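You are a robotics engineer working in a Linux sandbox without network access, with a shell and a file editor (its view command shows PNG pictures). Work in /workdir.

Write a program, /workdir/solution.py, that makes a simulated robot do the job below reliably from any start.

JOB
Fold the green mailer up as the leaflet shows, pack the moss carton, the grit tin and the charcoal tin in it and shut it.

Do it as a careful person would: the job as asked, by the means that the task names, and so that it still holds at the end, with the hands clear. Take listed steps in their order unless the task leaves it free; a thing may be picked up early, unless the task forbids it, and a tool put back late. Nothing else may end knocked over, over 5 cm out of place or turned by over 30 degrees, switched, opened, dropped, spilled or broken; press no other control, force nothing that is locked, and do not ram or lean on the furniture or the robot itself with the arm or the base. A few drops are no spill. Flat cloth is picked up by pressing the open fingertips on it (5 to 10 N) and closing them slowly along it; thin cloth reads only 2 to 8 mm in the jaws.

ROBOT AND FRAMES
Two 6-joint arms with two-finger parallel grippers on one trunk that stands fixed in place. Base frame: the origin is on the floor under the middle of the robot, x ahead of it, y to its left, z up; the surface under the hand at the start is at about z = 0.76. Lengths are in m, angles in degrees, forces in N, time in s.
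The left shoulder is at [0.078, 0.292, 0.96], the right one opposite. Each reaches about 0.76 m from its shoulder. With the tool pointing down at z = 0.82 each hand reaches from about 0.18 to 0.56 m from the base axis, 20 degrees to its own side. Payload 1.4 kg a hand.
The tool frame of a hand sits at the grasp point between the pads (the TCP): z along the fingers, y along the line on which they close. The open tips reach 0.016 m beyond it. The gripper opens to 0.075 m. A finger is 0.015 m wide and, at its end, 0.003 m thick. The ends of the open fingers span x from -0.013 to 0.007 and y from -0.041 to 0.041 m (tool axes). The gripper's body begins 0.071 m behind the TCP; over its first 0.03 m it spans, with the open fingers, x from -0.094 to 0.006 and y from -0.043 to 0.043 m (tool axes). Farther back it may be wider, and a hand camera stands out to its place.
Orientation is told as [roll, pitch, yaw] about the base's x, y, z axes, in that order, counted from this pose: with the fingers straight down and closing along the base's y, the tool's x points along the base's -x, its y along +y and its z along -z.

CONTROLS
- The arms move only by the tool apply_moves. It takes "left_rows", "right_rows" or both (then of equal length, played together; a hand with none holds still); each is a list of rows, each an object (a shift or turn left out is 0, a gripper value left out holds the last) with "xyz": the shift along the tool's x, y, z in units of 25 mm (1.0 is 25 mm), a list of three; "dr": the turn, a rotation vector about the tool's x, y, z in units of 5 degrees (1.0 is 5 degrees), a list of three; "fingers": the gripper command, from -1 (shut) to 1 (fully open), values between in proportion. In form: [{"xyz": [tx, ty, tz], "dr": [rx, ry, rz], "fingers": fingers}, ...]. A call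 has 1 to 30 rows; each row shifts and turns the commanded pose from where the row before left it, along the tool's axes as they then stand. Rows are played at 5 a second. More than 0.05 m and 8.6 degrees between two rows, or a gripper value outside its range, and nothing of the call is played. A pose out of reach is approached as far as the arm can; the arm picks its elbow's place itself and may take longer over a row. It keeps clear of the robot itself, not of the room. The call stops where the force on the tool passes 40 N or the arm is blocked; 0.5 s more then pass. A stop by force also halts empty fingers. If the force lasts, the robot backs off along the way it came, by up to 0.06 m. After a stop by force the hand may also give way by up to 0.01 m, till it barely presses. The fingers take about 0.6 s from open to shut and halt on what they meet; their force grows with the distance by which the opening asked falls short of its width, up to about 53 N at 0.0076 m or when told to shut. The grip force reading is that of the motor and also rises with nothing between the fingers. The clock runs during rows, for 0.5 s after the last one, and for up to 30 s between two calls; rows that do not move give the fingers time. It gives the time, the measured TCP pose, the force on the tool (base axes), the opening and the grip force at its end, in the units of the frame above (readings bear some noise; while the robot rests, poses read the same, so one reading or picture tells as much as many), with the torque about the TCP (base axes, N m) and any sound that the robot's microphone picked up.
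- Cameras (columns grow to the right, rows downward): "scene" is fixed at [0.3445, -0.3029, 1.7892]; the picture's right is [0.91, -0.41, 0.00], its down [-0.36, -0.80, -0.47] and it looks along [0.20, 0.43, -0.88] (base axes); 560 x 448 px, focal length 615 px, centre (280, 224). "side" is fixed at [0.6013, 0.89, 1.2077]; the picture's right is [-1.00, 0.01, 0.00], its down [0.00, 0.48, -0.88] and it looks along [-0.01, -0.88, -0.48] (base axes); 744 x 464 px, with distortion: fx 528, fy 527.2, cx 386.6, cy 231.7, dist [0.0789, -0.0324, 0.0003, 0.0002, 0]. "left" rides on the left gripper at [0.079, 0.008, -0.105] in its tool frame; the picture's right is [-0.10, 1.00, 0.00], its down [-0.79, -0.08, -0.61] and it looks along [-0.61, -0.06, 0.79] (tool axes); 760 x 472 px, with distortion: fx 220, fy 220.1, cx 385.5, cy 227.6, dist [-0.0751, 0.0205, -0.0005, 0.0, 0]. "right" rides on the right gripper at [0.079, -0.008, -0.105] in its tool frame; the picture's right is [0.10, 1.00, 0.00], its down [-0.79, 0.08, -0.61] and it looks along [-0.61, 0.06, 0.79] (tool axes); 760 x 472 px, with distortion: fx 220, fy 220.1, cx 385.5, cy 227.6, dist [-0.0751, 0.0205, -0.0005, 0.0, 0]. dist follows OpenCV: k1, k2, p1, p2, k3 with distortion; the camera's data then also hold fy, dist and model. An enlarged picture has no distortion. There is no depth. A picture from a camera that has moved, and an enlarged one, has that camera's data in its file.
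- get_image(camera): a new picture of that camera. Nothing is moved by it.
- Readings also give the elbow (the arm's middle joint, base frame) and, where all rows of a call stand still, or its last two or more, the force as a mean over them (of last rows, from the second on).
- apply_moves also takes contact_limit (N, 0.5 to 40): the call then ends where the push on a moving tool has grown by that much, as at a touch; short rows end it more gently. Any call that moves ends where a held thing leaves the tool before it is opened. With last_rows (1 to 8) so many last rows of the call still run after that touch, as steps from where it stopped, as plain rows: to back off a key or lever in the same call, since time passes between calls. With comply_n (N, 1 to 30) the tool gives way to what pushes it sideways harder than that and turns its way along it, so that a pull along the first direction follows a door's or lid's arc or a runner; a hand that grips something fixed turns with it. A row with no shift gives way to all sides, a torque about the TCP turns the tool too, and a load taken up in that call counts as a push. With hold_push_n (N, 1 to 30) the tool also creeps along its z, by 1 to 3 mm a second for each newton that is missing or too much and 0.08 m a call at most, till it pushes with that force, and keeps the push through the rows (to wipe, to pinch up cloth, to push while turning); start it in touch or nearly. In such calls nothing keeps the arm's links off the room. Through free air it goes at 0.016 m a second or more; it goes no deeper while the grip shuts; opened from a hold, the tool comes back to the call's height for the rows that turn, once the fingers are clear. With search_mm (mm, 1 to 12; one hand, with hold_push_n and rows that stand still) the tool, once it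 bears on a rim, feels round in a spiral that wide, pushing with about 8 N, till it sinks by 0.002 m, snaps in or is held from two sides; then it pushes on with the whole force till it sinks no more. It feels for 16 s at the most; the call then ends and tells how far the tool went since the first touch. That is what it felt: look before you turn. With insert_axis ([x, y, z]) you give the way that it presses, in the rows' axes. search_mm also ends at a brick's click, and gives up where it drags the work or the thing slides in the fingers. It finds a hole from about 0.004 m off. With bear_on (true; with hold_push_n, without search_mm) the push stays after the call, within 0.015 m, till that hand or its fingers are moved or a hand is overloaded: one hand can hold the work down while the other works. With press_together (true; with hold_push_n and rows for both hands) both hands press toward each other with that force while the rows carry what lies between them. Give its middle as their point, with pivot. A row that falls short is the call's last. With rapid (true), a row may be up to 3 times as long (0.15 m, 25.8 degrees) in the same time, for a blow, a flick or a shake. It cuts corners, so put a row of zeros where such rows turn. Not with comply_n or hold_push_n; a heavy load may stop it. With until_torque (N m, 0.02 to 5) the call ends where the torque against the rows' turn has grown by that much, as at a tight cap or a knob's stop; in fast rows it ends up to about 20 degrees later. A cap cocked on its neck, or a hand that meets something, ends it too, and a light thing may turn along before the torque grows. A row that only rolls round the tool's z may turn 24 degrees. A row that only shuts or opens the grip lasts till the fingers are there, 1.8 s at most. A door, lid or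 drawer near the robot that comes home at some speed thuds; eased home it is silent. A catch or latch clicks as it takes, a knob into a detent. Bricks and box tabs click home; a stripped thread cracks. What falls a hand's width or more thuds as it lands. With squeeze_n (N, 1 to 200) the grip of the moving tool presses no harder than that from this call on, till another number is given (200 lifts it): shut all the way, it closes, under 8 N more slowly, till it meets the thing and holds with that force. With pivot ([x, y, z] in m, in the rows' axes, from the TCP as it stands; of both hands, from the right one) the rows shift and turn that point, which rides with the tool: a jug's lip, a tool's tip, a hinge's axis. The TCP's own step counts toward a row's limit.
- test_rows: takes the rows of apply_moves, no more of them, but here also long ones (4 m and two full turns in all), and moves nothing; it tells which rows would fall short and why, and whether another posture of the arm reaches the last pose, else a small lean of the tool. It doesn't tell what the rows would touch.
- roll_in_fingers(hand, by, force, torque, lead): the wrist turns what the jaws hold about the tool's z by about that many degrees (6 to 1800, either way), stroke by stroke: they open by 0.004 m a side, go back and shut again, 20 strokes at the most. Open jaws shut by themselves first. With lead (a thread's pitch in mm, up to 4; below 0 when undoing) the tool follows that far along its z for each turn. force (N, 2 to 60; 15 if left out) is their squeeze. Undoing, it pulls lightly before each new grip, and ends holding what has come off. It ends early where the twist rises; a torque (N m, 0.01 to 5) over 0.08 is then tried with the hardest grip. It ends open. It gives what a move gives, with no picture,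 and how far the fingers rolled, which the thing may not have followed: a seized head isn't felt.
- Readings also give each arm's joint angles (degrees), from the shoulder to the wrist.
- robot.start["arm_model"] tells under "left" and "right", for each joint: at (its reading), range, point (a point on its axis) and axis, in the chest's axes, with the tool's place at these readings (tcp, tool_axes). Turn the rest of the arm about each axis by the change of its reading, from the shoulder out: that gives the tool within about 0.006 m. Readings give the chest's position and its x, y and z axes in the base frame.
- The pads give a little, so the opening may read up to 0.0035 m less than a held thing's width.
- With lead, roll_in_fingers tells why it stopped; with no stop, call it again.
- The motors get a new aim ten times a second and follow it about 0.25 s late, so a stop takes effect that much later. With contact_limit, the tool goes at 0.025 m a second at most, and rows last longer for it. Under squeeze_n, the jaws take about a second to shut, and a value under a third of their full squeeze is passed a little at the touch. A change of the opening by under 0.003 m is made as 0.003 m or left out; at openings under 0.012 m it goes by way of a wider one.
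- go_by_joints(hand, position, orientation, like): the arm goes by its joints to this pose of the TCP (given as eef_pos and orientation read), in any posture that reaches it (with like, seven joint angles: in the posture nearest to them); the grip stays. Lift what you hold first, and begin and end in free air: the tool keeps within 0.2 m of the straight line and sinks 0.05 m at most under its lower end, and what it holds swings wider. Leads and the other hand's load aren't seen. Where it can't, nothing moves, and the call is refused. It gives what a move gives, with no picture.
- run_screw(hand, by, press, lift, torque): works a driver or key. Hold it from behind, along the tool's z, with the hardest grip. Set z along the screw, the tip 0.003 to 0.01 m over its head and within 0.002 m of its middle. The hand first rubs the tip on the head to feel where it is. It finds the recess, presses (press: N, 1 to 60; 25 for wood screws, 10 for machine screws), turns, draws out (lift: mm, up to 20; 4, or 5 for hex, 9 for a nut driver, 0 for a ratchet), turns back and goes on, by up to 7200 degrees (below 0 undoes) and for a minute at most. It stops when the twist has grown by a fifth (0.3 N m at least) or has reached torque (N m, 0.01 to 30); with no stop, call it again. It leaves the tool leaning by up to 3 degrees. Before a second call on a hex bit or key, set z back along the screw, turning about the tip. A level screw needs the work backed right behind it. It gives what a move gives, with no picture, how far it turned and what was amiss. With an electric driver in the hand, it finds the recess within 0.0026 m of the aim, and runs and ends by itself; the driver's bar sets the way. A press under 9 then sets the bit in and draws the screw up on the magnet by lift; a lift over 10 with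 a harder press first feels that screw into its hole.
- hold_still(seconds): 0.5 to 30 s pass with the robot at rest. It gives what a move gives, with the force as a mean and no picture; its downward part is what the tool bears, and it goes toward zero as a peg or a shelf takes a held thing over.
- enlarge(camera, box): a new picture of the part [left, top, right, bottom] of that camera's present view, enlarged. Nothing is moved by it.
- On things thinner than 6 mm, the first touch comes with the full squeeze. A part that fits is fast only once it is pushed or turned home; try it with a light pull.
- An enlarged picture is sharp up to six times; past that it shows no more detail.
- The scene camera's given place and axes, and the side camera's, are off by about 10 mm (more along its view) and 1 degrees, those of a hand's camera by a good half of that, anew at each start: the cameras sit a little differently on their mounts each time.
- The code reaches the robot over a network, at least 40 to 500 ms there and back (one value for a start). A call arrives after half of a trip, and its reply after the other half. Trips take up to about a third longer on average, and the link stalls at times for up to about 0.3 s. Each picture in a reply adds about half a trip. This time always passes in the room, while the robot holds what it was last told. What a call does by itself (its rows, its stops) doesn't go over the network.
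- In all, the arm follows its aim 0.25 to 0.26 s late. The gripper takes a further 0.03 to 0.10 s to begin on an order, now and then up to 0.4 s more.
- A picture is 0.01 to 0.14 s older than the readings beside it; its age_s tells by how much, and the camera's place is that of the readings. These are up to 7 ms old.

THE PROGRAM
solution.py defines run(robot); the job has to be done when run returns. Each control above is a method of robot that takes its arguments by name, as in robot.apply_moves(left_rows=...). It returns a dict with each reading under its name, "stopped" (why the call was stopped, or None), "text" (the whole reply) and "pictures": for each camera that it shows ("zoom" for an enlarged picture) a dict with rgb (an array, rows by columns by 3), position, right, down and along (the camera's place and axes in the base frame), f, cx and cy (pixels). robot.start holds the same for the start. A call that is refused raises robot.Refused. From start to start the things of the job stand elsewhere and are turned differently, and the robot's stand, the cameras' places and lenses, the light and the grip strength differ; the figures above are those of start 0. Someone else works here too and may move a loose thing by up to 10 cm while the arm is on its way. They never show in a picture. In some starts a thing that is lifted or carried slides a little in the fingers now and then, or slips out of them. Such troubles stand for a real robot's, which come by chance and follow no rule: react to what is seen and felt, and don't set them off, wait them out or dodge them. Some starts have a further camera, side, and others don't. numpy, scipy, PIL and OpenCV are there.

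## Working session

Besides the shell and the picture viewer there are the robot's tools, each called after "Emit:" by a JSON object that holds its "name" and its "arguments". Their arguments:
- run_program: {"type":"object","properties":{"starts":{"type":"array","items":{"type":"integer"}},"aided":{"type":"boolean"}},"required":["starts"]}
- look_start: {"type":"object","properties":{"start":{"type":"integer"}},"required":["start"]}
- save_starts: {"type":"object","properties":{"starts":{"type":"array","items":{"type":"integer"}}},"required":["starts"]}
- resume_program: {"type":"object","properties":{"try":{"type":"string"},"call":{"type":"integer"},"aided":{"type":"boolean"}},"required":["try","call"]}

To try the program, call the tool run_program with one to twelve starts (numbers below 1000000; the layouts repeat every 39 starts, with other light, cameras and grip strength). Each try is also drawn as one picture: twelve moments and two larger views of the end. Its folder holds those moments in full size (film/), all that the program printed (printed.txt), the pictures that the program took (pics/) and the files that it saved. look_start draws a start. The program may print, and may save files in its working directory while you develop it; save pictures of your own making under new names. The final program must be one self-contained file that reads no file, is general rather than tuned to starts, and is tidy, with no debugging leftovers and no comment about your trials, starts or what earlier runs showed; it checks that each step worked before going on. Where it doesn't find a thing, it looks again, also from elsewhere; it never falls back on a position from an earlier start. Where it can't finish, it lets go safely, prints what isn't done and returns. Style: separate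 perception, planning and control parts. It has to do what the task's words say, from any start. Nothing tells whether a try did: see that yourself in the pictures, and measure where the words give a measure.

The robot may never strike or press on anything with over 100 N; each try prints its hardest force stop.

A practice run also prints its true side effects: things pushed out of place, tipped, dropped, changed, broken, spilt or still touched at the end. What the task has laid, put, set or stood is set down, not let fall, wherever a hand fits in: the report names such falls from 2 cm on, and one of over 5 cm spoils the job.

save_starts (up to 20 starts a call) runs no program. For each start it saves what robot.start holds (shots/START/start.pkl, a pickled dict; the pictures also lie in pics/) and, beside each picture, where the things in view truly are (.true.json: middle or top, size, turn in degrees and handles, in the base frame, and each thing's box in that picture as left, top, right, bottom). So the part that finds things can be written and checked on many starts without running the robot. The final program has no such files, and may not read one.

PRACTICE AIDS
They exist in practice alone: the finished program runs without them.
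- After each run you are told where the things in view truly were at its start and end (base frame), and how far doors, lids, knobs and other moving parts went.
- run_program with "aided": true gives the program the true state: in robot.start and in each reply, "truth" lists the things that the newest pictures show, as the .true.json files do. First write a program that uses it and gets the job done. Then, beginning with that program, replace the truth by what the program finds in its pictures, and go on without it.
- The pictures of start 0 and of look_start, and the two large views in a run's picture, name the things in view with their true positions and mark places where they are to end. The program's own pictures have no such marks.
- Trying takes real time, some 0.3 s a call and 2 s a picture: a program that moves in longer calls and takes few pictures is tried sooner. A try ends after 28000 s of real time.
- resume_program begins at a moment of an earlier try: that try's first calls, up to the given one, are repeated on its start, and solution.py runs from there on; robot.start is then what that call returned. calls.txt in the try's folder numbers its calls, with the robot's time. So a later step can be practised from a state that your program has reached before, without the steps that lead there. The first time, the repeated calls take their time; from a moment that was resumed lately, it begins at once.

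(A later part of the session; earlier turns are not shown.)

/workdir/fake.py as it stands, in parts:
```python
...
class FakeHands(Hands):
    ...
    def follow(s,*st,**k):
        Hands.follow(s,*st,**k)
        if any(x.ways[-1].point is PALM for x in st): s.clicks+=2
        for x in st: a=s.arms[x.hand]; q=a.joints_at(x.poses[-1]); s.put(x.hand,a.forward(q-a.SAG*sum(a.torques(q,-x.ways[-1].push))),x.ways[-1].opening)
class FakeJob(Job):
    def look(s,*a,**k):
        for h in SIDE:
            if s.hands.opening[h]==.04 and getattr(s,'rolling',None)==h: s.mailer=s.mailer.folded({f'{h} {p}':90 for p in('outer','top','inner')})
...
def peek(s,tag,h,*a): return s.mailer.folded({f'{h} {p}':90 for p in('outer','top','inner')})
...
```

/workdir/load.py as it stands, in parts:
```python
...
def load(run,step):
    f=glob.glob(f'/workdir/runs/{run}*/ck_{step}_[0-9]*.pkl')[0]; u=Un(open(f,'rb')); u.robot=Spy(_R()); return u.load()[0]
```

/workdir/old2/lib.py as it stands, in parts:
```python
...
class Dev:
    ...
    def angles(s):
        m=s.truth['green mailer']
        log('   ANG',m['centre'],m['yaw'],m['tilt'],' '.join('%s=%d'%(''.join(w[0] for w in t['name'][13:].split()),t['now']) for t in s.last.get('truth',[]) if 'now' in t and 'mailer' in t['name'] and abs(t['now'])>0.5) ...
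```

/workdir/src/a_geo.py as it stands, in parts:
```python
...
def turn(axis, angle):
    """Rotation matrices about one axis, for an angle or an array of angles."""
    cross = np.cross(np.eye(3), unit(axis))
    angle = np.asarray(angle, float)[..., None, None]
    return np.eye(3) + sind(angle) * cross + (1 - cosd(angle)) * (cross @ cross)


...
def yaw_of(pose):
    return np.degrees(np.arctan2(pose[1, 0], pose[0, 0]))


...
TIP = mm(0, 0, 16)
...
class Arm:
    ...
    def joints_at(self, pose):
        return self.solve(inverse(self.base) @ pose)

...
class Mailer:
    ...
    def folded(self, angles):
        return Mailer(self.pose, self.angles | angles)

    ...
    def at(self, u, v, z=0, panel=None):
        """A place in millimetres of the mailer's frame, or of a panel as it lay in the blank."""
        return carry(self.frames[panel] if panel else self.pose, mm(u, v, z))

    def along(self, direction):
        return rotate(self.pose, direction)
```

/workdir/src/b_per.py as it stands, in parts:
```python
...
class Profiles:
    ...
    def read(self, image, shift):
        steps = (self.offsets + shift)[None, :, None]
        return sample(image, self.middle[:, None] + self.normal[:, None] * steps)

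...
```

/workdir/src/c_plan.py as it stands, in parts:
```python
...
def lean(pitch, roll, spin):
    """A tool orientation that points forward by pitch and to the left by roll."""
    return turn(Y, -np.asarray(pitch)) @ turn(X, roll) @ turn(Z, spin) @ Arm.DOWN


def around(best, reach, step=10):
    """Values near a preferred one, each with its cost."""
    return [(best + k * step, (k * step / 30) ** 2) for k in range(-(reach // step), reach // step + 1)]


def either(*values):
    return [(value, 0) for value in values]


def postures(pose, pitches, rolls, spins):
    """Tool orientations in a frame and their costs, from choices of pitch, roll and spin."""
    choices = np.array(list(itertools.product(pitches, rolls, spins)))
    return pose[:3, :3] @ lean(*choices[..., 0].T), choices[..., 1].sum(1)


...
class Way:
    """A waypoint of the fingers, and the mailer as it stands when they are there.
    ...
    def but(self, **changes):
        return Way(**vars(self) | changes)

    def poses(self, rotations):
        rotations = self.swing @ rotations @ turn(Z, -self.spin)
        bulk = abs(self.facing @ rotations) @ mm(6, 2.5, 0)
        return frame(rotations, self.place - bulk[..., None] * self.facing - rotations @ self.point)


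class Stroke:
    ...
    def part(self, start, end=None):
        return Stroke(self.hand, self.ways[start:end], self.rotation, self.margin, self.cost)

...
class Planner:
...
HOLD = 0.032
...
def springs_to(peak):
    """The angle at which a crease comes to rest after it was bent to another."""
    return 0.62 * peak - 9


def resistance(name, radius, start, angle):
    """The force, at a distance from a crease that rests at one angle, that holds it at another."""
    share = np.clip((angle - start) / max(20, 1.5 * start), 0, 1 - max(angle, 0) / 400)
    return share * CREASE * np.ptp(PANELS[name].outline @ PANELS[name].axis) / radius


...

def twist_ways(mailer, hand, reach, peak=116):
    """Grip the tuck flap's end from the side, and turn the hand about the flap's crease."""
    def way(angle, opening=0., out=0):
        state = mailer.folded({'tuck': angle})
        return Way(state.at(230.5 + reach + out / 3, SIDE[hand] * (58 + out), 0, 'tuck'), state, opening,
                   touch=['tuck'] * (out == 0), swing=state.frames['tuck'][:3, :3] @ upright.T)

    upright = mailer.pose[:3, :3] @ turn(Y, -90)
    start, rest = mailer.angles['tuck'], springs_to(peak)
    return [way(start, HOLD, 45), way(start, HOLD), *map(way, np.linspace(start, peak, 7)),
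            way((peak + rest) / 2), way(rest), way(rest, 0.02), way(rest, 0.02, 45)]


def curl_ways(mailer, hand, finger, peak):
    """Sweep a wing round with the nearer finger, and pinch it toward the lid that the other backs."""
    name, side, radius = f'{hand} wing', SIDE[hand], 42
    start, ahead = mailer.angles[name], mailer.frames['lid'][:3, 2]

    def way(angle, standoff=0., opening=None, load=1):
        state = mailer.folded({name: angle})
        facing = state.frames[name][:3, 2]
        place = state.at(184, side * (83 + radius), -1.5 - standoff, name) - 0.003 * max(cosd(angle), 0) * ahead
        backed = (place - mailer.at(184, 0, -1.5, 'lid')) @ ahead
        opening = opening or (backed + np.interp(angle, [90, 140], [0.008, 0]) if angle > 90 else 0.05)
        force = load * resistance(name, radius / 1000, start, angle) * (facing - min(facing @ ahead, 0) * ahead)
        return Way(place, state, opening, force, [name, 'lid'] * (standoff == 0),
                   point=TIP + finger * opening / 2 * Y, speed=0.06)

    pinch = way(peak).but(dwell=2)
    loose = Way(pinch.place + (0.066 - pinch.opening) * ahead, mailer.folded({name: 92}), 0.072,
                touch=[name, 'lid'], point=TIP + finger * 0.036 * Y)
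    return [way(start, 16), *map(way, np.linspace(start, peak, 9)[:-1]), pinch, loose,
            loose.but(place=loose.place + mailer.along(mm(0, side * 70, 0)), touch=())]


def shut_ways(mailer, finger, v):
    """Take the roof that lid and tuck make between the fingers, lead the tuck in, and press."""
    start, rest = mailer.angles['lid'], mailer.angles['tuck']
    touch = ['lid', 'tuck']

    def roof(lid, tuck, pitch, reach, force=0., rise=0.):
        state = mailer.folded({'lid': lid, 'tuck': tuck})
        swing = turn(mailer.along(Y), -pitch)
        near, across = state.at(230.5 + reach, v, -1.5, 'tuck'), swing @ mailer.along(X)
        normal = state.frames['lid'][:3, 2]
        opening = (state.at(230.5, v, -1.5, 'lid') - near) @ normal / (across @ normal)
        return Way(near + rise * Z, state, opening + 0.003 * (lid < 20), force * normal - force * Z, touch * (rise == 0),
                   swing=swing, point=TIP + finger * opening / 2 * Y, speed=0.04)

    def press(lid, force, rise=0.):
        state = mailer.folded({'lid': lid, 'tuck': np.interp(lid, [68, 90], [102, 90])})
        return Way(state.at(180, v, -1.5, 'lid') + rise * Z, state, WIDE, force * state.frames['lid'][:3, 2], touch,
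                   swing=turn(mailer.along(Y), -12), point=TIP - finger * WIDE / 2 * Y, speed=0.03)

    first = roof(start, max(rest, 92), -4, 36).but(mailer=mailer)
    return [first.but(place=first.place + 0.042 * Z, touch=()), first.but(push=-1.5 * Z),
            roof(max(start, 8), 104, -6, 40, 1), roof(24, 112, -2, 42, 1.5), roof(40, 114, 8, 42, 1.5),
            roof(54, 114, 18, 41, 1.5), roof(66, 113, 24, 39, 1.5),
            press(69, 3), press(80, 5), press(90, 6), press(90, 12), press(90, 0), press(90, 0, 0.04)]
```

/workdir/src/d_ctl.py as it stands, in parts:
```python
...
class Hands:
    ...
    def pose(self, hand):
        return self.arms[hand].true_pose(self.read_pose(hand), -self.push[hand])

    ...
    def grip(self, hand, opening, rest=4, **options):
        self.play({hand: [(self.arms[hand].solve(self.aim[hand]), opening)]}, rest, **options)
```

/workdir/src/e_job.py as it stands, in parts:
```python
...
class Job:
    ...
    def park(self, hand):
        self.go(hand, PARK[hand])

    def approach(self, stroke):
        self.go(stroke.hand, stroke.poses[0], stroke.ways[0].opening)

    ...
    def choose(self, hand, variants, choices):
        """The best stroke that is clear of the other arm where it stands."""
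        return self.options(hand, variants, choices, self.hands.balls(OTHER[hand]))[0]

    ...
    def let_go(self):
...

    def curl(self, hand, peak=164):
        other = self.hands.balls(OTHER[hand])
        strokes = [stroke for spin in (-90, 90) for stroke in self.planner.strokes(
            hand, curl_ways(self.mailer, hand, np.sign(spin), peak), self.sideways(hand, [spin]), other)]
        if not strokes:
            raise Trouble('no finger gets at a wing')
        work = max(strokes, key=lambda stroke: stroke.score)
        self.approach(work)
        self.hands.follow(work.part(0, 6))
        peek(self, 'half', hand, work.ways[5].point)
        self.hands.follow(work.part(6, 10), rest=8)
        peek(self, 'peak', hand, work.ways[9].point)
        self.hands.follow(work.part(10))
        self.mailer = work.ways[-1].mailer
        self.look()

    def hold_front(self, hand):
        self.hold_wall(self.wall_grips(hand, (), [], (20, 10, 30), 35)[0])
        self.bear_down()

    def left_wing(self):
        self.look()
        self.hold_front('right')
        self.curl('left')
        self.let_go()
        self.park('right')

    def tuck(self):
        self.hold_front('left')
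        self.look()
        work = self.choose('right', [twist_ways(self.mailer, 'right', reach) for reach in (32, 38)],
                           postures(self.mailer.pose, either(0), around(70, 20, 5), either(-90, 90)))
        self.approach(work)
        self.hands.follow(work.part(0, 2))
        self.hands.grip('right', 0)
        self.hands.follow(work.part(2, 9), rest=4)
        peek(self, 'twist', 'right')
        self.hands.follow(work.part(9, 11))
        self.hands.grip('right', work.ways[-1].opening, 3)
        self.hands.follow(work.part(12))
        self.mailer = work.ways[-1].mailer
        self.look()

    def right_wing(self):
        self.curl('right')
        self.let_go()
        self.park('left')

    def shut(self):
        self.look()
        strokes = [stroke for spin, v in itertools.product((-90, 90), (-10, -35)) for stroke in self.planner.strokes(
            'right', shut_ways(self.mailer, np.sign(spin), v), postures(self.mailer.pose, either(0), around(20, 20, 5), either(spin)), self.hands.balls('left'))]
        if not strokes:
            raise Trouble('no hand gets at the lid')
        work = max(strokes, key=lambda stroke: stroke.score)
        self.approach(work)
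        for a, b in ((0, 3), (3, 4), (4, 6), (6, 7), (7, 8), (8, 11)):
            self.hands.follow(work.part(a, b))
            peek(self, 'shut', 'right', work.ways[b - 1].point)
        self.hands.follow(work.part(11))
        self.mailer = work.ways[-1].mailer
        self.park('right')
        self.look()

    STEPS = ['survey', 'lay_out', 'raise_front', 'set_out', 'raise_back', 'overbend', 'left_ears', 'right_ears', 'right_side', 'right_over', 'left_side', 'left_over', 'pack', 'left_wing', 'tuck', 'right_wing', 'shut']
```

View /workdir/runs/055_start22/film.png

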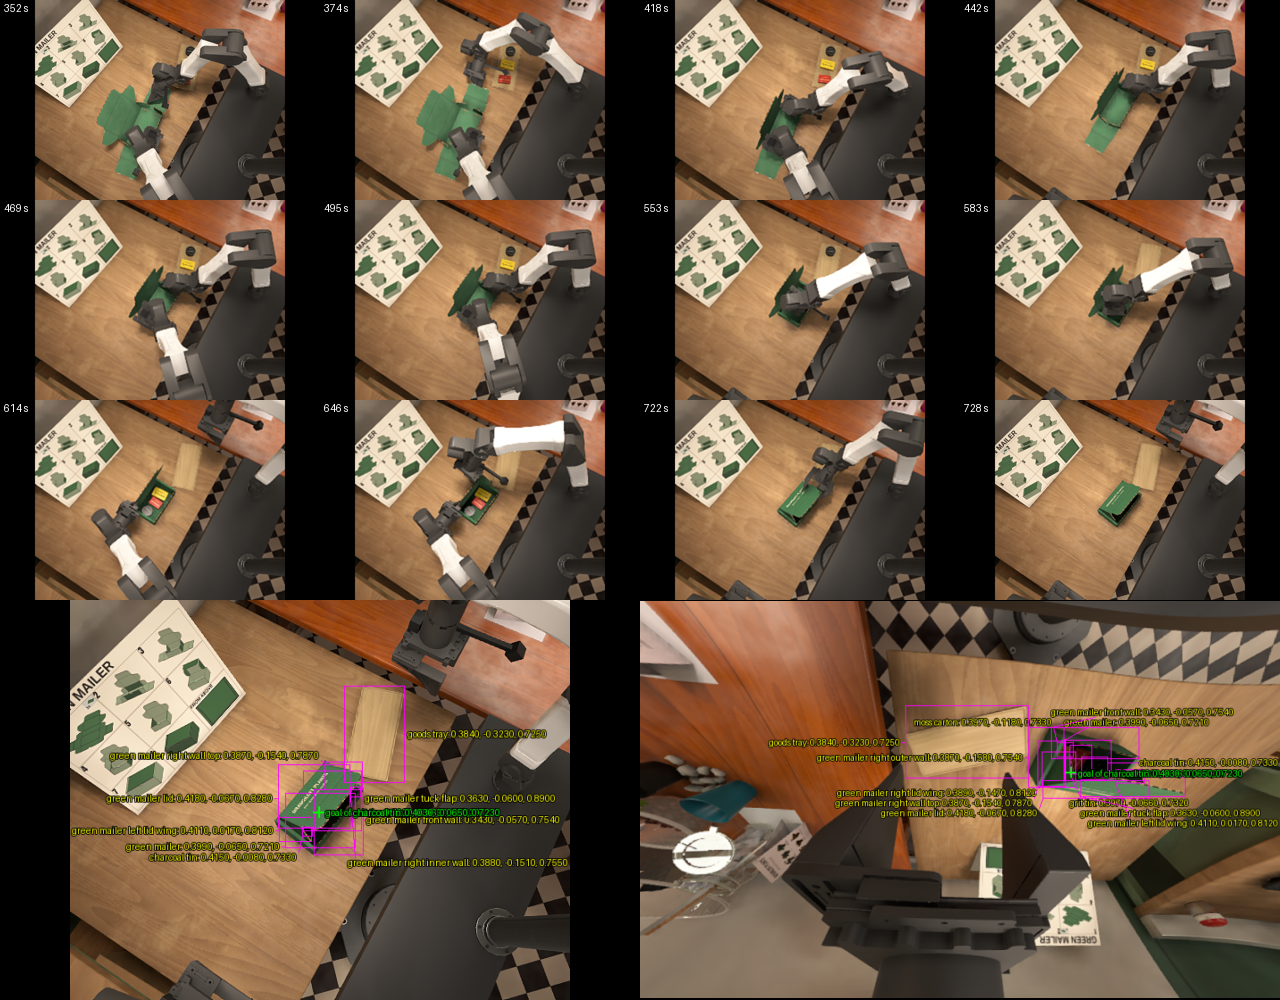

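```bash
cd /workdir && python3 - <<'E'
import re
s=open('src/c_plan.py').read()
a=s.index('def twist_ways'); b=s.index('def curl_ways')
s=s[:a]+'''def twist_ways(mailer, v, give, peak=116):
    """Grip the tuck flap at its edge and turn the hand about its crease, while the lid gives way."""
    start, rest = mailer.angles['tuck'], springs_to(peak)

    def way(angle, opening=0., out=0.):
        share = np.clip((angle - rest) / (peak - rest), 0, 1)
        state = mailer.folded({'tuck': angle, 'lid': mailer.angles['lid'] - give * share})
        pull = resistance('tuck', 0.109, start, angle) * state.frames['lid'][:3, 2]
        return Way(state.at(264, v, 0, 'tuck'), state, opening, -pull, touch=['tuck'] * (out == 0),
                   swing=state.frames['tuck'][:3, :3] @ upright.T, point=TIP + out * Z)

    upright = mailer.pose[:3, :3] @ turn(Y, -90)
    loose = way(rest).but(push=0 * Z)
    return [way(start, HOLD, 0.05), way(start, HOLD), *map(way, np.linspace(start, peak, 7)),
            way((peak + rest) / 2).but(push=0 * Z), loose, loose.but(opening=0.02),
            loose.but(opening=0.02, point=TIP + 0.05 * Z)]


'''+s[b:]
open('src/c_plan.py','w').write(s)
s=open('src/e_job.py').read()
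a=s.index('    def tuck(self)'); b=s.index('    def shut(self)')
s=s[:a]+'''    def tuck(self):
        self.look()
        work = self.choose('right', [twist_ways(self.mailer, v, give) for give in (5, 12, 20) for v in (-48, -25)],
                           postures(self.mailer.pose, either(0), around(40, 40, 5), either(-90, 90)))
        self.approach(work)
        self.hands.follow(work.part(0, 2))
        self.hands.grip('right', 0)
        self.hands.follow(work.part(2, 6))
        peek(self, 'twist', 'right')
        self.hands.follow(work.part(6, 9), rest=4)
        peek(self, 'twist', 'right')
        self.hands.follow(work.part(9, 11))
        self.hands.grip('right', work.ways[-1].opening, 3)
        self.hands.follow(work.part(12))
        self.mailer = work.ways[-1].mailer
        self.look()

    def right_wing(self):
        self.hold_front('left')
        self.curl('right')
        self.let_go()
        self.park('left')

'''+s[b:]
s=s.replace("'pack', 'left_wing', 'tuck', 'right_wing', 'shut'","'pack', 'tuck', 'left_wing', 'right_wing', 'shut'")
open('src/e_job.py','w').write(s)
E
export OMP_NUM_THREADS=1; python3 fake.py 22 -v -e 6 | tail -22
```

```text
         best [45, 0, 0]: 1:left wing/f=1 4:left front ear/f=1 2:left wing/f=3 3:left wing/f=5 1:left wing=5 2:left wing=5
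left_side
     r [  0. -90.  32.] [40, 0, 0] m 9.3
     l [  0. 200.   9.] [20, -60, 15] m 6.3
left_over
     l [ 20. 186.  83.] [44, 0, 0] m -4.6
         best [44, 0, 0]: 12:left top=-5 12:left outer=-4 12:left inner=-4 11:left top=-2 11:left inner=-2 12:left front ear=-1
pack
     r [ -26. -268.   13.] [35, 0, 0] m -0.9
         best [35, 0, 0]: 9:right top/f=-1 9:right inner/f=-1 6:tuck=2 7:tuck=2 11:tuck=2 9:tuck=2
     r [ -51. -190.   13.] [35, 0, 0] m 0.6
         best [35, 0, 0]: 0:beam=1 3:beam=1 11:tuck=2 4:tuck=3 8:front=3 9:front=3
     r [  -1. -346.   13.] [37, 16, 20] m -7.8
         best [37, 16, 20]: 9:front/f=-8 9:front=-4 8:front=-4 11:tuck=-4 4:tuck=-4 0:reach=-2
tuck
  ! right best [0, 80, -90]: 8:reach=-25 8:right wing=-18 3:right wing/f=-15 6:right wing=-15 11:right wing/f=-14 4:right wing/f=-14
  ! right best [0, 80, -90]: 1:right wing=-24 2:right wing=-24 6:right wing=-23 4:right wing=-22 8:right wing=-20 8:reach=-19
  ! right best [0, 80, -90]: 8:right wing=-18 8:reach=-16 3:right wing/f=-15 6:right wing=-15 11:right wing/f=-14 4:right wing/f=-14
  ! right best [0, 75, -90]: 7:right wing=-22 9:right wing=-22 2:right wing=-21 1:right wing=-21 5:right wing=-19 8:reach=-17
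  ! right best [0, 70, -90]: 8:reach=-12 8:right wing=-9 7:right wing=-7 11:right wing/f=-7 9:right wing=-6 8:right wing/f=-5
  ! right best [0, 60, -90]: 8:reach=-18 7:right wing=-16 8:right wing=-16 9:right wing=-14 6:right wing=-9 8:right wing/f=-9
22 [410. -55.] 469s survey 99/0s lay_out 21/1s raise_front 5/2s set_out 23/0s raise_back 1/2s overbend 1/1s left_ears -2/2s right_ears -2/1s right_side 8/1s right_over -5/0s left_side 6/1s left_over -5/0s pack -8/4s tuck FAILED the right hand cannot get at the mailer @['tuck', 'choose', 'options']
```

```bash
cd /workdir && cat load.py; cat > t1.py <<'E'
exec(open('load.py').read())
j=load('054','pack')
m=j.mailer; print(m.pose[:3,3],yaw_of(m.pose))
for hand,sg in(('right',1),('left',-1)):
  arm=j.arms[hand]
  for spin in(-90,90):
    for roll in (0,20,40,60,80):
        ways=twist_ways(m,-48*sg,12); R=m.pose[:3,:3]@lean(0,sg*roll,spin)
        print(hand,spin,roll,*[np.round(arm.joints_at(ways[i].poses(R))).astype(int) for i in(0,1,5,8)])
E
python3 t1.py 2>&1 | grep -v Warn
```

```text
# offline: from load import *; job=load('019_start9','lay_out')
import sys,pickle,glob,io,os
_src=''.join(open(f).read() for f in sorted(glob.glob('/workdir/src/*.py')))
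LAST='';VERBOSE=False;CHECK=''
exec(_src+open('/workdir/dev.py').read().replace("open('log.txt','a')","sys.stdout"))
class _R:
    start={}; Refused=Exception
def load(run,step):
    f=glob.glob(f'/workdir/runs/{run}*/ck_{step}_[0-9]*.pkl')[0]; u=Un(open(f,'rb')); u.robot=Spy(_R()); return u.load()[0]
  print(hand,spin,roll,*[np.round(arm.joints_at(ways[i].poses(R))).astype(int) for i in(0,1,5,8)])
[ 0.4 -0.1  0.7] -1.5684038634957151
right -90 0 [ 19  55  19 108  89 111] [ 19  44  51  87  89 111] [ 33   2 140 -12 117 112] [  34   62  143 -129  125   83]
right -90 20 [ 10  37  59  83  70 102] [ 12  37  70  71  70 104] [ 20   4 146 -27  88 102] [  21   61  146 -126   92   86]
right -90 40 [ 1 35 75 71 50 94] [  6  35  83  59  50 100] [  9  14 143 -36  59  97] [   9   57  141 -117   60   88]
right -90 60 [-4 40 83 64 30 85] [ 2 39 91 47 30 97] [  3  27 133 -40  33  95] [   3   55  129 -104   34   89]
right -90 80 [-6 53 82 71 11 66] [  1  44  99  25  10 104] [  1  42 120 -45  12  98] [  1  56 114 -89  12  89]
right 90 0 [                  29 -9223372036854775808 -9223372036854775808 -9223372036854775808                   89                  -60] [                  29 -9223372036854775808 -9223372036854775808 -9223372036854775808                   89                  -60] [ 45  14 125  -3 126 -59] [  47   62  130 -117  137 -101]
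right 90 20 [ 20  48  32  94  70 -67] [ 22  44  51  79  71 -65] [ 37   4 139 -20 102 -69] [  39   61  141 -123  110  -97]
right 90 40 [ 10  35  61  76  50 -75] [ 14  35  70  64  51 -69] [ 25   3 146 -32  72 -74] [  26   61  146 -125   77  -95]
right 90 60 [  2  34  76  67  30 -83] [  8  32  84  51  31 -72] [ 12  10 146 -41  42 -78] [  13   58  144 -119   44  -93]
right 90 80 [  -4   42   79   75   10 -103] [  3  33  97  28  11 -65] [  4  24 139 -51  15 -77] [   4   55  134 -106   16  -93]
left -90 0 [                  40 -9223372036854775808 -9223372036854775808 -9223372036854775808                   88                  -52] [                  40 -9223372036854775808 -9223372036854775808 -9223372036854775808                   88                  -52] [ 56  29 101   9 132 -52] [  57   66  108 -103  144 -105]
left -90 20 [                  32 -9223372036854775808 -9223372036854775808 -9223372036854775808                   72                  -57] [                  34 -9223372036854775808 -9223372036854775808 -9223372036854775808                   72                  -56] [ 50  19 121 -14 110 -63] [  52   61  124 -107  119  -99]
left -90 40 [ 24  45  44  74  53 -61] [ 28  46  52  63  54 -57] [ 41  15 132 -31  84 -69] [  42   59  132 -110   90  -97]
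left -90 60 [ 17  35  75  48  33 -61] [ 22  37  78  35  35 -52] [ 31  19 136 -44  56 -70] [  31   57  133 -106   59  -96]
left -90 80 [ 12  33  99   5  14 -43] [ 18  35 100 -13  19 -29] [ 22  31 131 -61  29 -66] [ 22  55 127 -95  30 -97]
left 90 0 [                  32 -9223372036854775808 -9223372036854775808 -9223372036854775808                   89                  120] [                  32 -9223372036854775808 -9223372036854775808 -9223372036854775808                   89                  120] [ 47  16 122  -3 126 120] [  49   62  127 -114  136   79]
left 90 20 [ 24  50  35  89  70 113] [ 26  48  51  75  71 116] [ 37  14 132 -23 100 110] [  38   59  133 -113  106   83]
left 90 40 [ 16  38  69  63  51 109] [ 20  41  74  52  52 114] [ 27  21 133 -37  72 105] [  27   57  131 -106   75   85]
left 90 60 [ 11  38  86  41  31 109] [ 17  40  90  27  33 119] [ 20  33 126 -46  46 105] [ 20  56 122 -95  48  86]
left 90 80 [ 10  43 103  -4  13 131] [ 16  46 105 -25  17 148] [ 17  48 114 -57  24 112] [ 16  58 107 -79  24  84]
```

```bash
cd /workdir && python3 - <<'E'
s=open('src/c_plan.py').read()
s=s.replace("def twist_ways(mailer, v, give, peak=116):","def twist_ways(mailer, v, give, peak):")
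old=s[s.index("    def roof(lid, tuck, pitch"):s.index("    def press(lid, force")]
new='''    def roof(lid, tuck, pitch, reach, force=0.):
        state = mailer.folded({'lid': lid, 'tuck': tuck})
        swing = turn(mailer.along(Y), -pitch)
        near, across = state.at(230.5 + reach, v, -1.5, 'tuck'), swing @ mailer.along(X)
        normal = state.frames['lid'][:3, 2]
        opening = (state.at(230.5, v, -1.5, 'lid') - near) @ normal / (across @ normal)
        opening = max(opening + 0.003, 0.047) if lid < 20 else opening
        return Way(near, state, opening, force * (normal * (lid > 20) - Z), touch,
                   swing=swing, point=TIP + finger * opening / 2 * Y, speed=0.04)

'''
s=s.replace(old,new)
old=s[s.index("    first = roof(start, max(rest"):]
new='''    first = roof(start, rest, -4, 42)
    return [first.but(place=first.place + 0.03 * Z, touch=()), first,
            *(roof(start, tuck, -4, 42, force) for tuck, force in ((max(rest, 68), 1.5), (max(rest, 88), 3))),
            roof(max(start, 8), 106, -6, 42, 3), roof(24, 112, -2, 42, 2), roof(40, 114, 8, 42, 2),
            roof(54, 114, 18, 41, 2), roof(66, 113, 24, 39, 1.5),
            press(69, 3), press(80, 5), press(90, 6), press(90, 12), press(90, 0), press(90, 0, 0.04)]
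'''
s=s.replace(old,new)
open('src/c_plan.py','w').write(s)
s=open('src/e_job.py').read()
s=s.replace("[twist_ways(self.mailer, v, give) for give in (5, 12, 20) for v in (-48, -25)]","[twist_ways(self.mailer, v, give, peak) for give, peak in ((8, 98), (8, 90), (12, 84)) for v in (-40, -10)]")
s=s.replace("around(40, 40, 5), either(-90, 90)))","around(30, 30, 5), either(-90, 90)))")
s=s.replace("for a, b in ((0, 3), (3, 4), (4, 6), (6, 7), (7, 8), (8, 11)):","for a, b in ((0, 3), (3, 4), (4, 5), (5, 6), (6, 8), (8, 9), (9, 10), (10, 13)):").replace("self.hands.follow(work.part(11))\n        self.mailer = work.ways[-1].mailer\n        self.park('right')","self.hands.follow(work.part(13))\n        self.mailer = work.ways[-1].mailer\n        self.park('right')")
open('src/e_job.py','w').write(s)
E
export OMP_NUM_THREADS=1; python3 fake.py 22 -v -e 6 | tail -14
```

```text
tuck
     r [ 46. -40. 209.] [0, 30, 90] m 9.2
left_wing
     r [-56. -30.  37.] [0, 55, 90] m -3.6
         best [0, 55, 90]: 2:right top/f=-4 1:right top/f=-4 1:right inner/f=-4 2:right inner/f=-4 2:right outer/f=0 1:right outer/f=0
     l [ 54. 125. 129.] [-10, -84, -90] m 0.0
         best [-10, -84, -90]: 2:reach=0 9:tuck/f=1 0:reach=1 1:reach=1 3:reach=1 4:reach=3
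right_wing
     l [-56.  20.  37.] [0, -60, -90] m -5.0
         best [0, -60, -90]: 2:left top/f=-5 1:left top/f=-5 1:left inner/f=-5 2:left inner/f=-5 2:left front ear/f=-2 1:left outer/f=-2
     r [  54. -125.  129.] [0, 64, -90] m 11.6
shut
     r [ 18. -35. 205.] [0, 25, 90] m 3.5
22 [410. -55.] 593s survey 99/0s lay_out 21/1s raise_front 5/2s set_out 23/0s raise_back 1/2s overbend 1/1s left_ears -2/2s right_ears -2/2s right_side 8/1s right_over -5/0s left_side 6/1s left_over -5/0s pack -8/4s tuck 9/1s left_wing -4/0s right_wing -5/1s shut 4/1s
```

```bash
cd /workdir && ./mk shut 054_start22 pack
```

```text
runs/054_start22/ck_pack_342.pkl
```

Emit:
{"name": "resume_program", "arguments": {"try": "054_start22", "call": 342, "aided": true}}

```text
start 22: the program ran to its end; ended at 725 s after 107 calls; force stops 0; side effects: none; picture: runs/056_start22/film.png
truly, at the start (base frame, m): green mailer middle [0.377, 0.072, 0.721], turned -94.0 degrees; moss carton middle [0.384, -0.323, 0.736], turned 15.0 degrees; green mailer inside top [0.381, 0.072, 0.723], turned -94.0 degrees; grit tin middle [0.359, -0.245, 0.735], turned 23.0 degrees; charcoal tin middle [0.409, -0.401, 0.736], turned 22.0 degrees; green mailer right front ear middle [0.281, -0.036, 0.721], turned to -0.0 degrees (shut 90.0, open 0.0); green mailer front wall middle [0.288, 0.079, 0.721], turned to 0.0 degrees (shut 90.0, open 0.0); goods tray middle [0.384, -0.323, 0.725], turned 18.0 degrees; green mailer right outer wall middle [0.368, -0.054, 0.721], turned to -0.0 degrees (shut 90.0, open 0.0); green mailer right wall top middle [0.365, -0.089, 0.721], turned to 0.0 degrees (shut 90.0, open 0.0); green mailer right inner wall middle [0.362, -0.124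, 0.721], turned to 0.0 degrees (shut 90.0, open 0.0); green mailer right back ear middle [0.456, -0.049, 0.721], turned to 0.0 degrees (shut 90.0, open 0.0); green mailer left front ear middle [0.298, 0.193, 0.721], turned to -0.0 degrees (shut 90.0, open 0.0); green mailer back wall middle [0.466, 0.065, 0.721], turned to -0.0 degrees (shut 90.0, open 0.0); green mailer left outer wall middle [0.386, 0.198, 0.721], turned to -0.0 degrees (shut 90.0, open 0.0); green mailer left wall top middle [0.389, 0.234, 0.721], turned to 0.0 degrees (shut 90.0, open 0.0)
truly, at the end (base frame, m): green mailer middle [0.459, -0.057, 0.721], turned -92.0 degrees; moss carton middle [0.457, -0.11, 0.733], turned 2.0 degrees; green mailer inside top [0.463, -0.057, 0.723], turned -92.0 degrees; grit tin middle [0.457, -0.059, 0.732], turned -5.0 degrees; goods tray middle [0.384, -0.323, 0.725], turned 18.0 degrees; green mailer right lid wing middle [0.453, -0.139, 0.797], turned to 88.3 degrees (shut 90.0, open 0.0); green mailer right wall top middle [0.457, -0.147, 0.787], turned to 89.8 degrees (shut 90.0, open 0.0); green mailer tuck flap middle [0.395, -0.055, 0.849], turned to 31.3 degrees (shut 90.0, open 0.0); green mailer right outer wall middle [0.456, -0.15, 0.754], turned to 89.6 degrees (shut 90.0, open 0.0); green mailer right inner wall middle [0.457, -0.143, 0.755], turned to 89.6 degrees (shut 90.0, open 0.0); green mailer right back ear middle [0.487, -0.148, 0.752], turned to 89.5 degrees (shut 90.0, open 0.0); green mailer lid middle [0.469, -0.057, 0.817], turned to 55.2 degrees (shut 90.0, open 0.0); green mailer front wall middle [0.403, -0.055, 0.754], turned to 90.9 degrees (shut 90.0, open 0.0); green mailer left lid wing middle [0.458, 0.026, 0.797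], turned to 88.3 degrees (shut 90.0, open 0.0); green mailer left wall top middle [0.462, 0.033, 0.787], turned to 89.7 degrees (shut 90.0, open 0.0)
truly, parts that move: green mailer right front ear turns from 90 (shut) to 0 (open) degrees: -0 at the start, -0 to 89.5 on the way, 89.5 at the end; green mailer front wall turns from 90 (shut) to 0 (open) degrees: 0 at the start, 0 to 90.9 on the way, 90.9 at the end; green mailer right outer wall turns from 90 (shut) to 0 (open) degrees: -0 at the start, -0 to 89.6 on the way, 89.6 at the end; green mailer right wall top turns from 90 (shut) to 0 (open) degrees: 0 at the start, 0 to 90.2 on the way, 89.8 at the end; green mailer right inner wall turns from 90 (shut) to 0 (open) degrees: 0 at the start, 0 to 90.8 on the way, 89.6 at the end; green mailer right back ear turns from 90 (shut) to 0 (open) degrees: 0 at the start, 0 to 89.5 on the way, 89.5 at the end; green mailer left front ear turns from 90 (shut) to 0 (open) degrees: -0 at the start, -0 to 89.5 on the way, 89.5 at the end; green mailer back wall turns from 90 (shut) to 0 (open) degrees: -0 at the start, -0 to 91.2 on the way, 91 at the end
```

```bash
cd /workdir; cat runs/056*/log.txt | grep -v "TXT\|goods" | cut -c1-210 | tail -90
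```

```text
== tuck 342 595s
349 595s LOOK [414. -56.] -2 tilt 0 FR=89 BA=89 LI=-2 lfe=90 lbe=90 lo=90 lt=90 li=89 rfe=90 rbe=90 ro=90 rt=88 ri=91 ?rfe,rbe,rw
   351 r [ 65. -40. 209.] err [0.5 0.3 2.9] P [-0.3 -0.4  0.5] op 32.5
   353 r [ 43. -40. 201.] err [ 1.9 -0.5 -1.1] P [ 0.6 -0.3  0.4] op 2.0
354 twist tip [ 44.6 -40.5 200.1] P [ 0.6 -0.3  0.4] op 2.0 g 55.1 box [32.   0.1] -1 FR=89 BA=90 LI=11 TU=27 rfe=90 rbe=90 ro=90 rt=88 ri=91 tab 85.6
   355 r [ 55. -40. 184.] err [ 1.7 -0.7  3.3] P [ 0.6  0.  -0.4] op 2.0
356 twist tip [ 56.8 -40.7 187.1] P [ 0.6  0.  -0.4] op 2.0 g 54.4 box [43.   0.5] -0 FR=89 BA=90 LI=5 TU=63 rfe=90 rbe=90 ro=90 rt=88 ri=91 tab 85.6
   357 r [ 42. -40. 201.] err [3.4 0.5 0.2] P [-2.9 -2.5  1.6] op 2.0
   359 r [ 42. -40. 201.] err [ 2.   2.1 -1.1] P [-4.  -4.4  3.4] op 20.0 ['DRIFT', 'right', array([-2.9, -4.4,  3. ])]
366 618s LOOK [448. -55.] -3 tilt 0 FR=89 BA=91 TU=31 lfe=90 lbe=90 lo=90 lt=90 li=89 rfe=90 rbe=90 ro=90 rt=88 ri=91 ?lfe,lbe,li
== left_wing 366 618s
373 618s LOOK [448. -55.] -3 tilt 0 FR=89 BA=91 TU=31 lfe=90 lbe=90 lo=90 lt=90 li=89 rfe=90 rbe=90 ro=90 rt=88 ri=91 ?lfe,lbe,li
   375 r [-57. -30.  37.] err [4.1 3.5 8.8] P [-0.  -0.1 -0.7] op 32.0
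   377 r [-57. -30.  37.] err [4.6 4.3 9.2] P [ 0.2  0.4 -1.7] op 2.5
   378 r [-57. -30.  37.] err [ 5.9  4.2 10.3] P [ -0.3   0.1 -13.2] op 2.5
   380 l [ 12.  91. 128.] err [ 3.6  1.1 -3.2] P [-1.3 -1.5  0. ] op 50.3
381 half tip [ 15.8  91.8 124.3] P [-1.3 -1.5  0. ] op 50.3 g 0.0 box [ 3.  -0.8] -0 FR=91 BA=91 LI=3 lfe=90 lo=90 lt=90 li=89 lw=78 tab 85.7
   382 l [ 40.  43. 128.] err [10.6 13.1  1.1] P [-0.2 -5.2  1.1] op 13.0
383 peak tip [ 50.5  56.2 129.5] P [-0.2 -5.2  1.1] op 13.0 g 1.8 box [ 6.1 -2.7] -2 FR=90 BA=91 TU=31 lo=90 lt=90 li=89 lw=158 tab 85.7
   384 l [-12. 113. 127.] err [-0.  -1.8 -1.9] P [0.8 0.5 1.5] op 71.7
389 644s LOOK [454. -58.] -5 tilt 1 FR=90 BA=91 LI=2 TU=31 lfe=90 lbe=90 lo=90 lt=90 li=89 lw=86 rfe=90 rbe=90 ro=90 rt=90 ri=89 ?TU,rw
   390 r [-57. -30.  37.] err [5.  4.7 9. ] P [ 0.1 -0.1 -1. ] op 2.5
   392 r [-57. -30.  87.] err [-2.9  1.8 -2.3] P [-0.4 -2.   1.5] op 31.5
== right_wing 393 654s
   395 l [-56.  10.  37.] err [ 1.3 -0.2  4.9] P [ 0.3 -0.8 -0.6] op 31.8
   397 l [-56.  10.  37.] err [ 1.  -0.   4.7] P [ 0.2 -0.7 -0.4] op 2.5
   398 l [-56.  10.  37.] err [3.  0.1 5.5] P [ -0.3  -0.5 -12.3] op 2.5
   400 r [ 12. -90. 127.] err [ 0.8 -0.4 -3.1] P [-1.6  1.1  0.6] op 49.5
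401 half tip [ 12.8 -90.7 124.1] P [-1.6  1.1  0.6] op 49.5 g 0.1 box [1.  0.1] -0 FR=90 BA=90 LI=2 rbe=90 ro=90 rt=90 ri=89 rw=84 tab 85.7
   402 r [ 40. -43. 128.] err [  9.1 -12.5  -3.7] P [-2.6  4.2  0.2] op 14.7
403 peak tip [ 49.1 -55.5 124.7] P [-2.6  4.2  0.2] op 14.7 g 1.9 box [4.6 4.4] 3 FR=90 BA=91 LI=2 TU=30 rbe=90 ro=90 rt=90 ri=90 rw=154 tab 85.7
   404 r [ -11. -113.  126.] err [-0.8  1.4  0.1] P [-0.7 -1.4  0.7] op 72.2
410 679s LOOK [458. -55.] -3 tilt 0 FR=90 BA=91 LI=2 TU=31 lfe=90 lbe=90 lo=90 lt=90 li=90 lw=86 rfe=90 rbe=90 ro=90 rt=90 ri=90 rw=84 ?TU,lbe
   411 l [-56.  10.  37.] err [3.1 1.7 4.6] P [ 0.2 -1.8 -1.5] op 2.5
   413 l [-56.  10.  87.] err [-0.5 -0.4 -1.5] P [-0.3  0.7  0.5] op 32.5
== shut 414 690s
423 690s LOOK [458. -55.] -3 tilt 0 FR=90 BA=91 TU=30 lfe=90 lbe=90 lo=90 lt=90 li=90 lw=86 rfe=90 rbe=90 ro=90 rt=90 ri=90 rw=84 ?lfe,lbe,lo,lt,li
   425 r [ 12. -35. 191.] err [ 4.4 -0.2  0.1] P [-1.3 -0.5 -1.2] op 47.3
426 shut tip [ 16.4 -35.2 191.1] P [-1.3 -0.5 -1.2] op 47.3 g 0.0 box [0. 0.] -0 FR=90 BA=91 LI=13 TU=36 rbe=90 ro=90 rt=90 ri=90 rw=84 tab 85.7
   427 r [  9. -35. 177.] err [ 6.3 -1.1  0. ] P [-1.5 -0.5 -2.1] op 47.0
428 shut tip [ 15.3 -36.1 176.7] P [-1.5 -0.5 -2.1] op 47.0 g 0.0 box [0. 0.] -1 FR=90 BA=91 LI=20 TU=33 rbe=90 ro=90 rt=90 ri=90 rw=84 tab 85.7
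   429 r [ -0. -35. 158.] err [ 4.7 -0.1  9.1] P [-0.9  0.3 -3.8] op 47.3
430 shut tip [  4.3 -35.1 166.8] P [-0.9  0.3 -3.8] op 47.3 g 0.8 box [-2.  -0.1] -1 FR=90 BA=91 LI=27 TU=31 rbe=90 ro=90 rt=90 ri=90 rw=85 tab 85.7
   431 r [-20. -35. 136.] err [-15.1   0.2  -6.6] P [ 0.1 -0.3 -2.7] op 47.3
432 shut tip [-35.5 -34.8 129. ] P [ 0.1 -0.3 -2.7] op 47.3 g 0.4 box [-2.  -0.1] -1 FR=90 BA=91 LI=57 TU=31 rbe=90 ro=90 rt=90 ri=90 rw=88 tab 85.7
   433 r [-43. -35.  89.] err [-13.2  -2.6 -12.9] P [-0.5 -0.8 -1.9] op 50.3
434 shut tip [-56.4 -37.6  76.2] P [-0.5 -0.8 -1.9] op 50.3 g 0.0 box [-1.  -0.1] -1 FR=90 BA=91 LI=86 TU=31 rbe=90 ro=90 rt=90 ri=90 rw=89 tab 85.7
   435 r [-46. -35.  70.] err [-6.1  1.5  4.1] P [ 1.2  2.  -5.9] op 53.0
436 shut tip [-52.6 -33.5  74.1] P [ 1.2  2.  -5.9] op 53.0 g 0.0 box [2.8 4.2] -1 FR=90 BA=91 LI=87 TU=28 rbe=90 ro=90 rt=90 ri=90 rw=89 tab 85.7
   437 r [  1. -35.  88.] err [-11.8  -3.  -11.6] P [-0.9 -1.  -0.2] op 74.7
438 shut tip [-10.9 -38.   76.3] P [-0.9 -1.  -0.2] op 74.7 g 0.1 box [2.8 4.2] -1 FR=90 BA=91 LI=86 TU=30 rbe=90 ro=90 rt=90 ri=90 rw=89 tab 85.7
   439 r [ -3. -35.  67.] err [-4.7  0.4  6.4] P [  1.5   2.  -15. ] op 74.7 ['DRIFT', 'right', array([-5.3, -2.3,  4.4])]
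440 shut tip [ -7.8 -34.6  73.4] P [  1.5   2.  -15. ] op 74.7 g 0.0 box [6.6 7.4] -1 FR=91 BA=91 LI=88 TU=29 rbe=90 ro=90 rt=90 ri=90 rw=89 tab 85.7
   441 r [ -3. -35. 107.] err [-1.8  2.2 -2. ] P [-0.3 -0.9 -0.2] op 74.7
449 723s LOOK [467. -50.] -2 tilt 0 FR=91 BA=91 LI=55 TU=31 lfe=90 lbe=90 lo=90 lt=90 li=90 lw=88 rfe=90 rbe=90 ro=90 rt=90 ri=90 rw=88 ?lfe,lbe,li,rfe
```

```bash
cd /workdir && python3 - <<'E'
s=open('src/c_plan.py').read()
s=s.replace("""        share = np.clip((angle - rest) / (peak - rest), 0, 1)
        state = mailer.folded({'tuck': angle, 'lid': mailer.angles['lid'] - give * share})
        pull = resistance('tuck', 0.109, start, angle) * state.frames['lid'][:3, 2]
""","""        share = np.clip((angle - rest) / (peak - rest), 0, 1)
        state = mailer.folded({'tuck': angle, 'lid': mailer.angles['lid'] - give * share})
        pull = (resistance('tuck', 0.109, start, angle) + give * share / 14) * state.frames['lid'][:3, 2]
""")
s=s.replace("""            *(roof(start, tuck, -4, 42, force) for tuck, force in ((max(rest, 68), 1.5), (max(rest, 88), 3))),
            roof(max(start, 8), 106, -6, 42, 3), roof(24, 112, -2, 42, 2), roof(40, 114, 8, 42, 2),
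""","""            *(roof(start, tuck, -4, 42, force) for tuck, force in ((max(rest, 72), 1), (max(rest, 90), 2.2))),
            roof(start + 4, 108, -6, 42, 3), roof(24, 112, -2, 42, 2), roof(40, 114, 8, 42, 2),
""")
open('src/c_plan.py','w').write(s)
s=open('src/e_job.py').read()
s=s.replace("((8, 98), (8, 90), (12, 84))","((18, 110), (22, 108), (22, 102))")
s=s.replace("""    def tuck(self):
        self.look()
""","""    def tuck(self):
        self.look()
        self.hold_front('left')
        self.look()
""").replace("""    def right_wing(self):
        self.hold_front('left')
""","""    def right_wing(self):
""").replace("'pack', 'tuck', 'left_wing', 'right_wing', 'shut'","'pack', 'tuck', 'right_wing', 'left_wing', 'shut'").replace("def curl(self, hand, peak=164)","def curl(self, hand, peak=160)")
s=s.replace("""        self.curl('left')
        self.let_go()
        self.park('right')
""","""        self.curl('left')
        self.park('left')
        self.let_go()
""").replace("""        self.curl('right')
        self.let_go()
        self.park('left')
""","""        self.curl('right')
        self.park('right')
        self.let_go()
        self.park('left')
""")
open('src/e_job.py','w').write(s)
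E
export OMP_NUM_THREADS=1; python3 fake.py 22 -v -e 6 | tail -16
```

```text
     r [  -1. -346.   13.] [37, 16, 20] m -7.8
         best [37, 16, 20]: 9:front/f=-8 9:front=-4 8:front=-4 11:tuck=-4 4:tuck=-4 0:reach=-2
tuck
     l [-56.  10.  37.] [0, -55, -90] m 5.4
     r [ 46. -40. 209.] [0, 55, -90] m 0.5
         best [0, 55, -90]: 8:reach=1 8:right wing/f=2 8:right wing=2 7:right wing/f=5 9:right wing/f=6 7:right wing=7
right_wing
     r [  54. -125.  129.] [0, 64, -90] m 11.7
left_wing
     r [-56. -30.  37.] [0, 55, 90] m -3.6
         best [0, 55, 90]: 2:right top/f=-4 1:right top/f=-4 1:right inner/f=-4 2:right inner/f=-4 2:right outer/f=0 1:right outer/f=0
     l [ 54. 125. 129.] [-10, -84, -90] m 0.0
         best [-10, -84, -90]: 2:reach=0 0:reach=1 3:reach=1 1:reach=1 9:tuck/f=2 4:reach=3
shut
     r [ 13. -35. 199.] [0, 25, 90] m 3.5
22 [410. -55.] 598s survey 99/0s lay_out 21/1s raise_front 5/2s set_out 23/0s raise_back 1/2s overbend 1/1s left_ears -2/2s right_ears -2/2s right_side 8/1s right_over -5/0s left_side 6/1s left_over -5/0s pack -8/4s tuck 1/1s right_wing 12/1s left_wing -4/1s shut 4/1s
```

```bash
cd /workdir && ./mk shut 054_start22 pack
```

```text
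runs/054_start22/ck_pack_342.pkl
```

Emit:
{"name": "resume_program", "arguments": {"try": "054_start22", "call": 342, "aided": true}}

```text
start 22: the program ran to its end; ended at 601 s after 13 calls; force stops 0; side effects: refill flap is still touched; picture: runs/057_start22/film.png
truly, at the start (base frame, m): green mailer middle [0.377, 0.072, 0.721], turned -94.0 degrees; moss carton middle [0.384, -0.323, 0.736], turned 15.0 degrees; green mailer inside top [0.381, 0.072, 0.723], turned -94.0 degrees; grit tin middle [0.359, -0.245, 0.735], turned 23.0 degrees; charcoal tin middle [0.409, -0.401, 0.736], turned 22.0 degrees; green mailer right front ear middle [0.281, -0.036, 0.721], turned to -0.0 degrees (shut 90.0, open 0.0); green mailer front wall middle [0.288, 0.079, 0.721], turned to 0.0 degrees (shut 90.0, open 0.0); goods tray middle [0.384, -0.323, 0.725], turned 18.0 degrees; green mailer right outer wall middle [0.368, -0.054, 0.721], turned to -0.0 degrees (shut 90.0, open 0.0); green mailer right wall top middle [0.365, -0.089, 0.721], turned to 0.0 degrees (shut 90.0, open 0.0); green mailer right inner wall middle [0.362, -0.124, 0.721], turned to 0.0 degrees (shut 90.0, open 0.0); green mailer right back ear middle [0.456, -0.049, 0.721], turned to 0.0 degrees (shut 90.0, open 0.0); green mailer left front ear middle [0.298, 0.193, 0.721], turned to -0.0 degrees (shut 90.0, open 0.0); green mailer back wall middle [0.466, 0.065, 0.721], turned to -0.0 degrees (shut 90.0, open 0.0); green mailer left outer wall middle [0.386, 0.198, 0.721], turned to -0.0 degrees (shut 90.0, open 0.0); green mailer left wall top middle [0.389, 0.234, 0.721], turned to 0.0 degrees (shut 90.0, open 0.0)
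truly, at the end (base frame, m): green mailer middle [0.407, -0.063, 0.721], turned -92.0 degrees; moss carton middle [0.41, -0.114, 0.733], turned 4.0 degrees; green mailer inside top [0.411, -0.063, 0.723], turned -92.0 degrees; grit tin middle [0.408, -0.065, 0.732], turned -5.0 degrees; charcoal tin middle [0.421, -0.007, 0.733], turned 161.0 degrees; green mailer left wall top middle [0.409, 0.027, 0.787], turned to 90.1 degrees (shut 90.0, open 0.0); green mailer lid middle [0.468, -0.065, 0.841], turned to -2.2 degrees (shut 90.0, open 0.0); green mailer front wall middle [0.35, -0.061, 0.754], turned to 89.2 degrees (shut 90.0, open 0.0); green mailer left lid wing middle [0.472, 0.041, 0.841], turned to -1.2 degrees (shut 90.0, open 0.0); green mailer left inner wall middle [0.409, 0.024, 0.755], turned to 89.3 degrees (shut 90.0, open 0.0); green mailer back wall middle [0.464, -0.065, 0.754], turned to 88.8 degrees (shut 90.0, open 0.0); green mailer left outer wall middle [0.41, 0.031, 0.754], turned to 89.6 degrees (shut 90.0, open 0.0); green mailer right wall top middle [0.404, -0.153, 0.787], turned to 88.5 degrees (shut 90.0, open 0.0); green mailer right inner wall middle [0.404, -0.149, 0.755], turned to 90.8 degrees (shut 90.0, open 0.0); green mailer right front ear middle [0.372, -0.152, 0.753], turned to 89.5 degrees (shut 90.0, open 0.0); green mailer right outer wall middle [0.403, -0.156, 0.754], turned to 89.6 degrees (shut 90.0, open 0.0)
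truly, parts that move: green mailer right front ear turns from 90 (shut) to 0 (open) degrees: -0 at the start, -0 to 89.5 on the way, 89.5 at the end; green mailer front wall turns from 90 (shut) to 0 (open) degrees: 0 at the start, 0 to 89.2 on the way, 89.2 at the end; green mailer right outer wall turns from 90 (shut) to 0 (open) degrees: -0 at the start, -0 to 89.6 on the way, 89.6 at the end; green mailer right wall top turns from 90 (shut) to 0 (open) degrees: 0 at the start, 0 to 88.5 on the way, 88.5 at the end; green mailer right inner wall turns from 90 (shut) to 0 (open) degrees: 0 at the start, 0 to 90.8 on the way, 90.8 at the end; green mailer right back ear turns from 90 (shut) to 0 (open) degrees: 0 at the start, 0 to 89.5 on the way, 89.5 at the end; green mailer left front ear turns from 90 (shut) to 0 (open) degrees: -0 at the start, -0 to 89.5 on the way, 89.5 at the end; green mailer back wall turns from 90 (shut) to 0 (open) degrees: -0 at the start, -0 to 88.8 on the way, 88.8 at the end
```

```bash
cd /workdir; cat runs/057*/log.txt | grep -v "TXT\|goods" | sed 's/ [lr][fb]e=90//g; s/ [lr][oti]=\(88\|89\|90\|91\)//g; s/ tab .*//' | cut -c1-170 | tail -90
```

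```text
== tuck 342 595s
349 595s LOOK [414. -56.] -2 tilt 0 FR=89 BA=89 LI=-2 ?rfe,rbe,rw
   STOP left model [0. 0. 0.] read [-1.5 -6.1 -1.4] push [0. 0. 0.]
   STOP right model [0.3 1.9 1.2] read [ 0.2  3.5 -0.8] push [0. 0. 0.]
FAILED Bump('a pose was out of reach') ['tuck', 'hold_front', 'hold_wall', 'approach', 'go', 'travel', 'play']
355 600s LOOK [415. -56.] -2 tilt 0 FR=89 BA=89 LI=-2 ?TU,lbe,rw
```

```bash
cd /workdir && grep -B3 -A3 "STOP left" runs/057*/log.txt | cut -c1-400; tail -8 runs/057*/calls.txt | cut -c1-300; cat runs/057*/printed.txt | tail
```

```text
349 595s LOOK [414. -56.] -2 tilt 0 FR=89 BA=89 LI=-2 lfe=90 lbe=90 lo=90 lt=90 li=89 rfe=90 rbe=90 ro=90 rt=88 ri=91 ?rfe,rbe,rw
    goods ('moss', array([  5.8, -50.8,  13. ]), 6, 0) ('grit', array([ 2.1, -1.9, 12. ]), -3, 0) ('char', array([13. , 56.5, 13. ]), -17, 0)
   TXT 350 left hand out of reach, approached as far as the arm can: row 14 (row 14: the arm would meet the other arm; short by 0.034 m and 7.0 degrees)
   STOP left model [0. 0. 0.] read [-1.5 -6.1 -1.4] push [0. 0. 0.]
   STOP right model [0.3 1.9 1.2] read [ 0.2  3.5 -0.8] push [0. 0. 0.]
FAILED Bump('a pose was out of reach') ['tuck', 'hold_front', 'hold_wall', 'approach', 'go', 'travel', 'play']
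355 600s LOOK [415. -56.] -2 tilt 0 FR=89 BA=89 LI=-2 lfe=90 lbe=90 lo=90 lt=90 li=89 rfe=90 rbe=90 ro=90 rt=88 ri=91 ?TU,lbe,rw
348 596.4 s enlarge
349 596.6 s enlarge
350 600.2 s apply_moves
351 600.3 s enlarge
352 600.4 s get_image
353 600.6 s get_image
354 600.8 s enlarge
355 601.0 s enlarge
```

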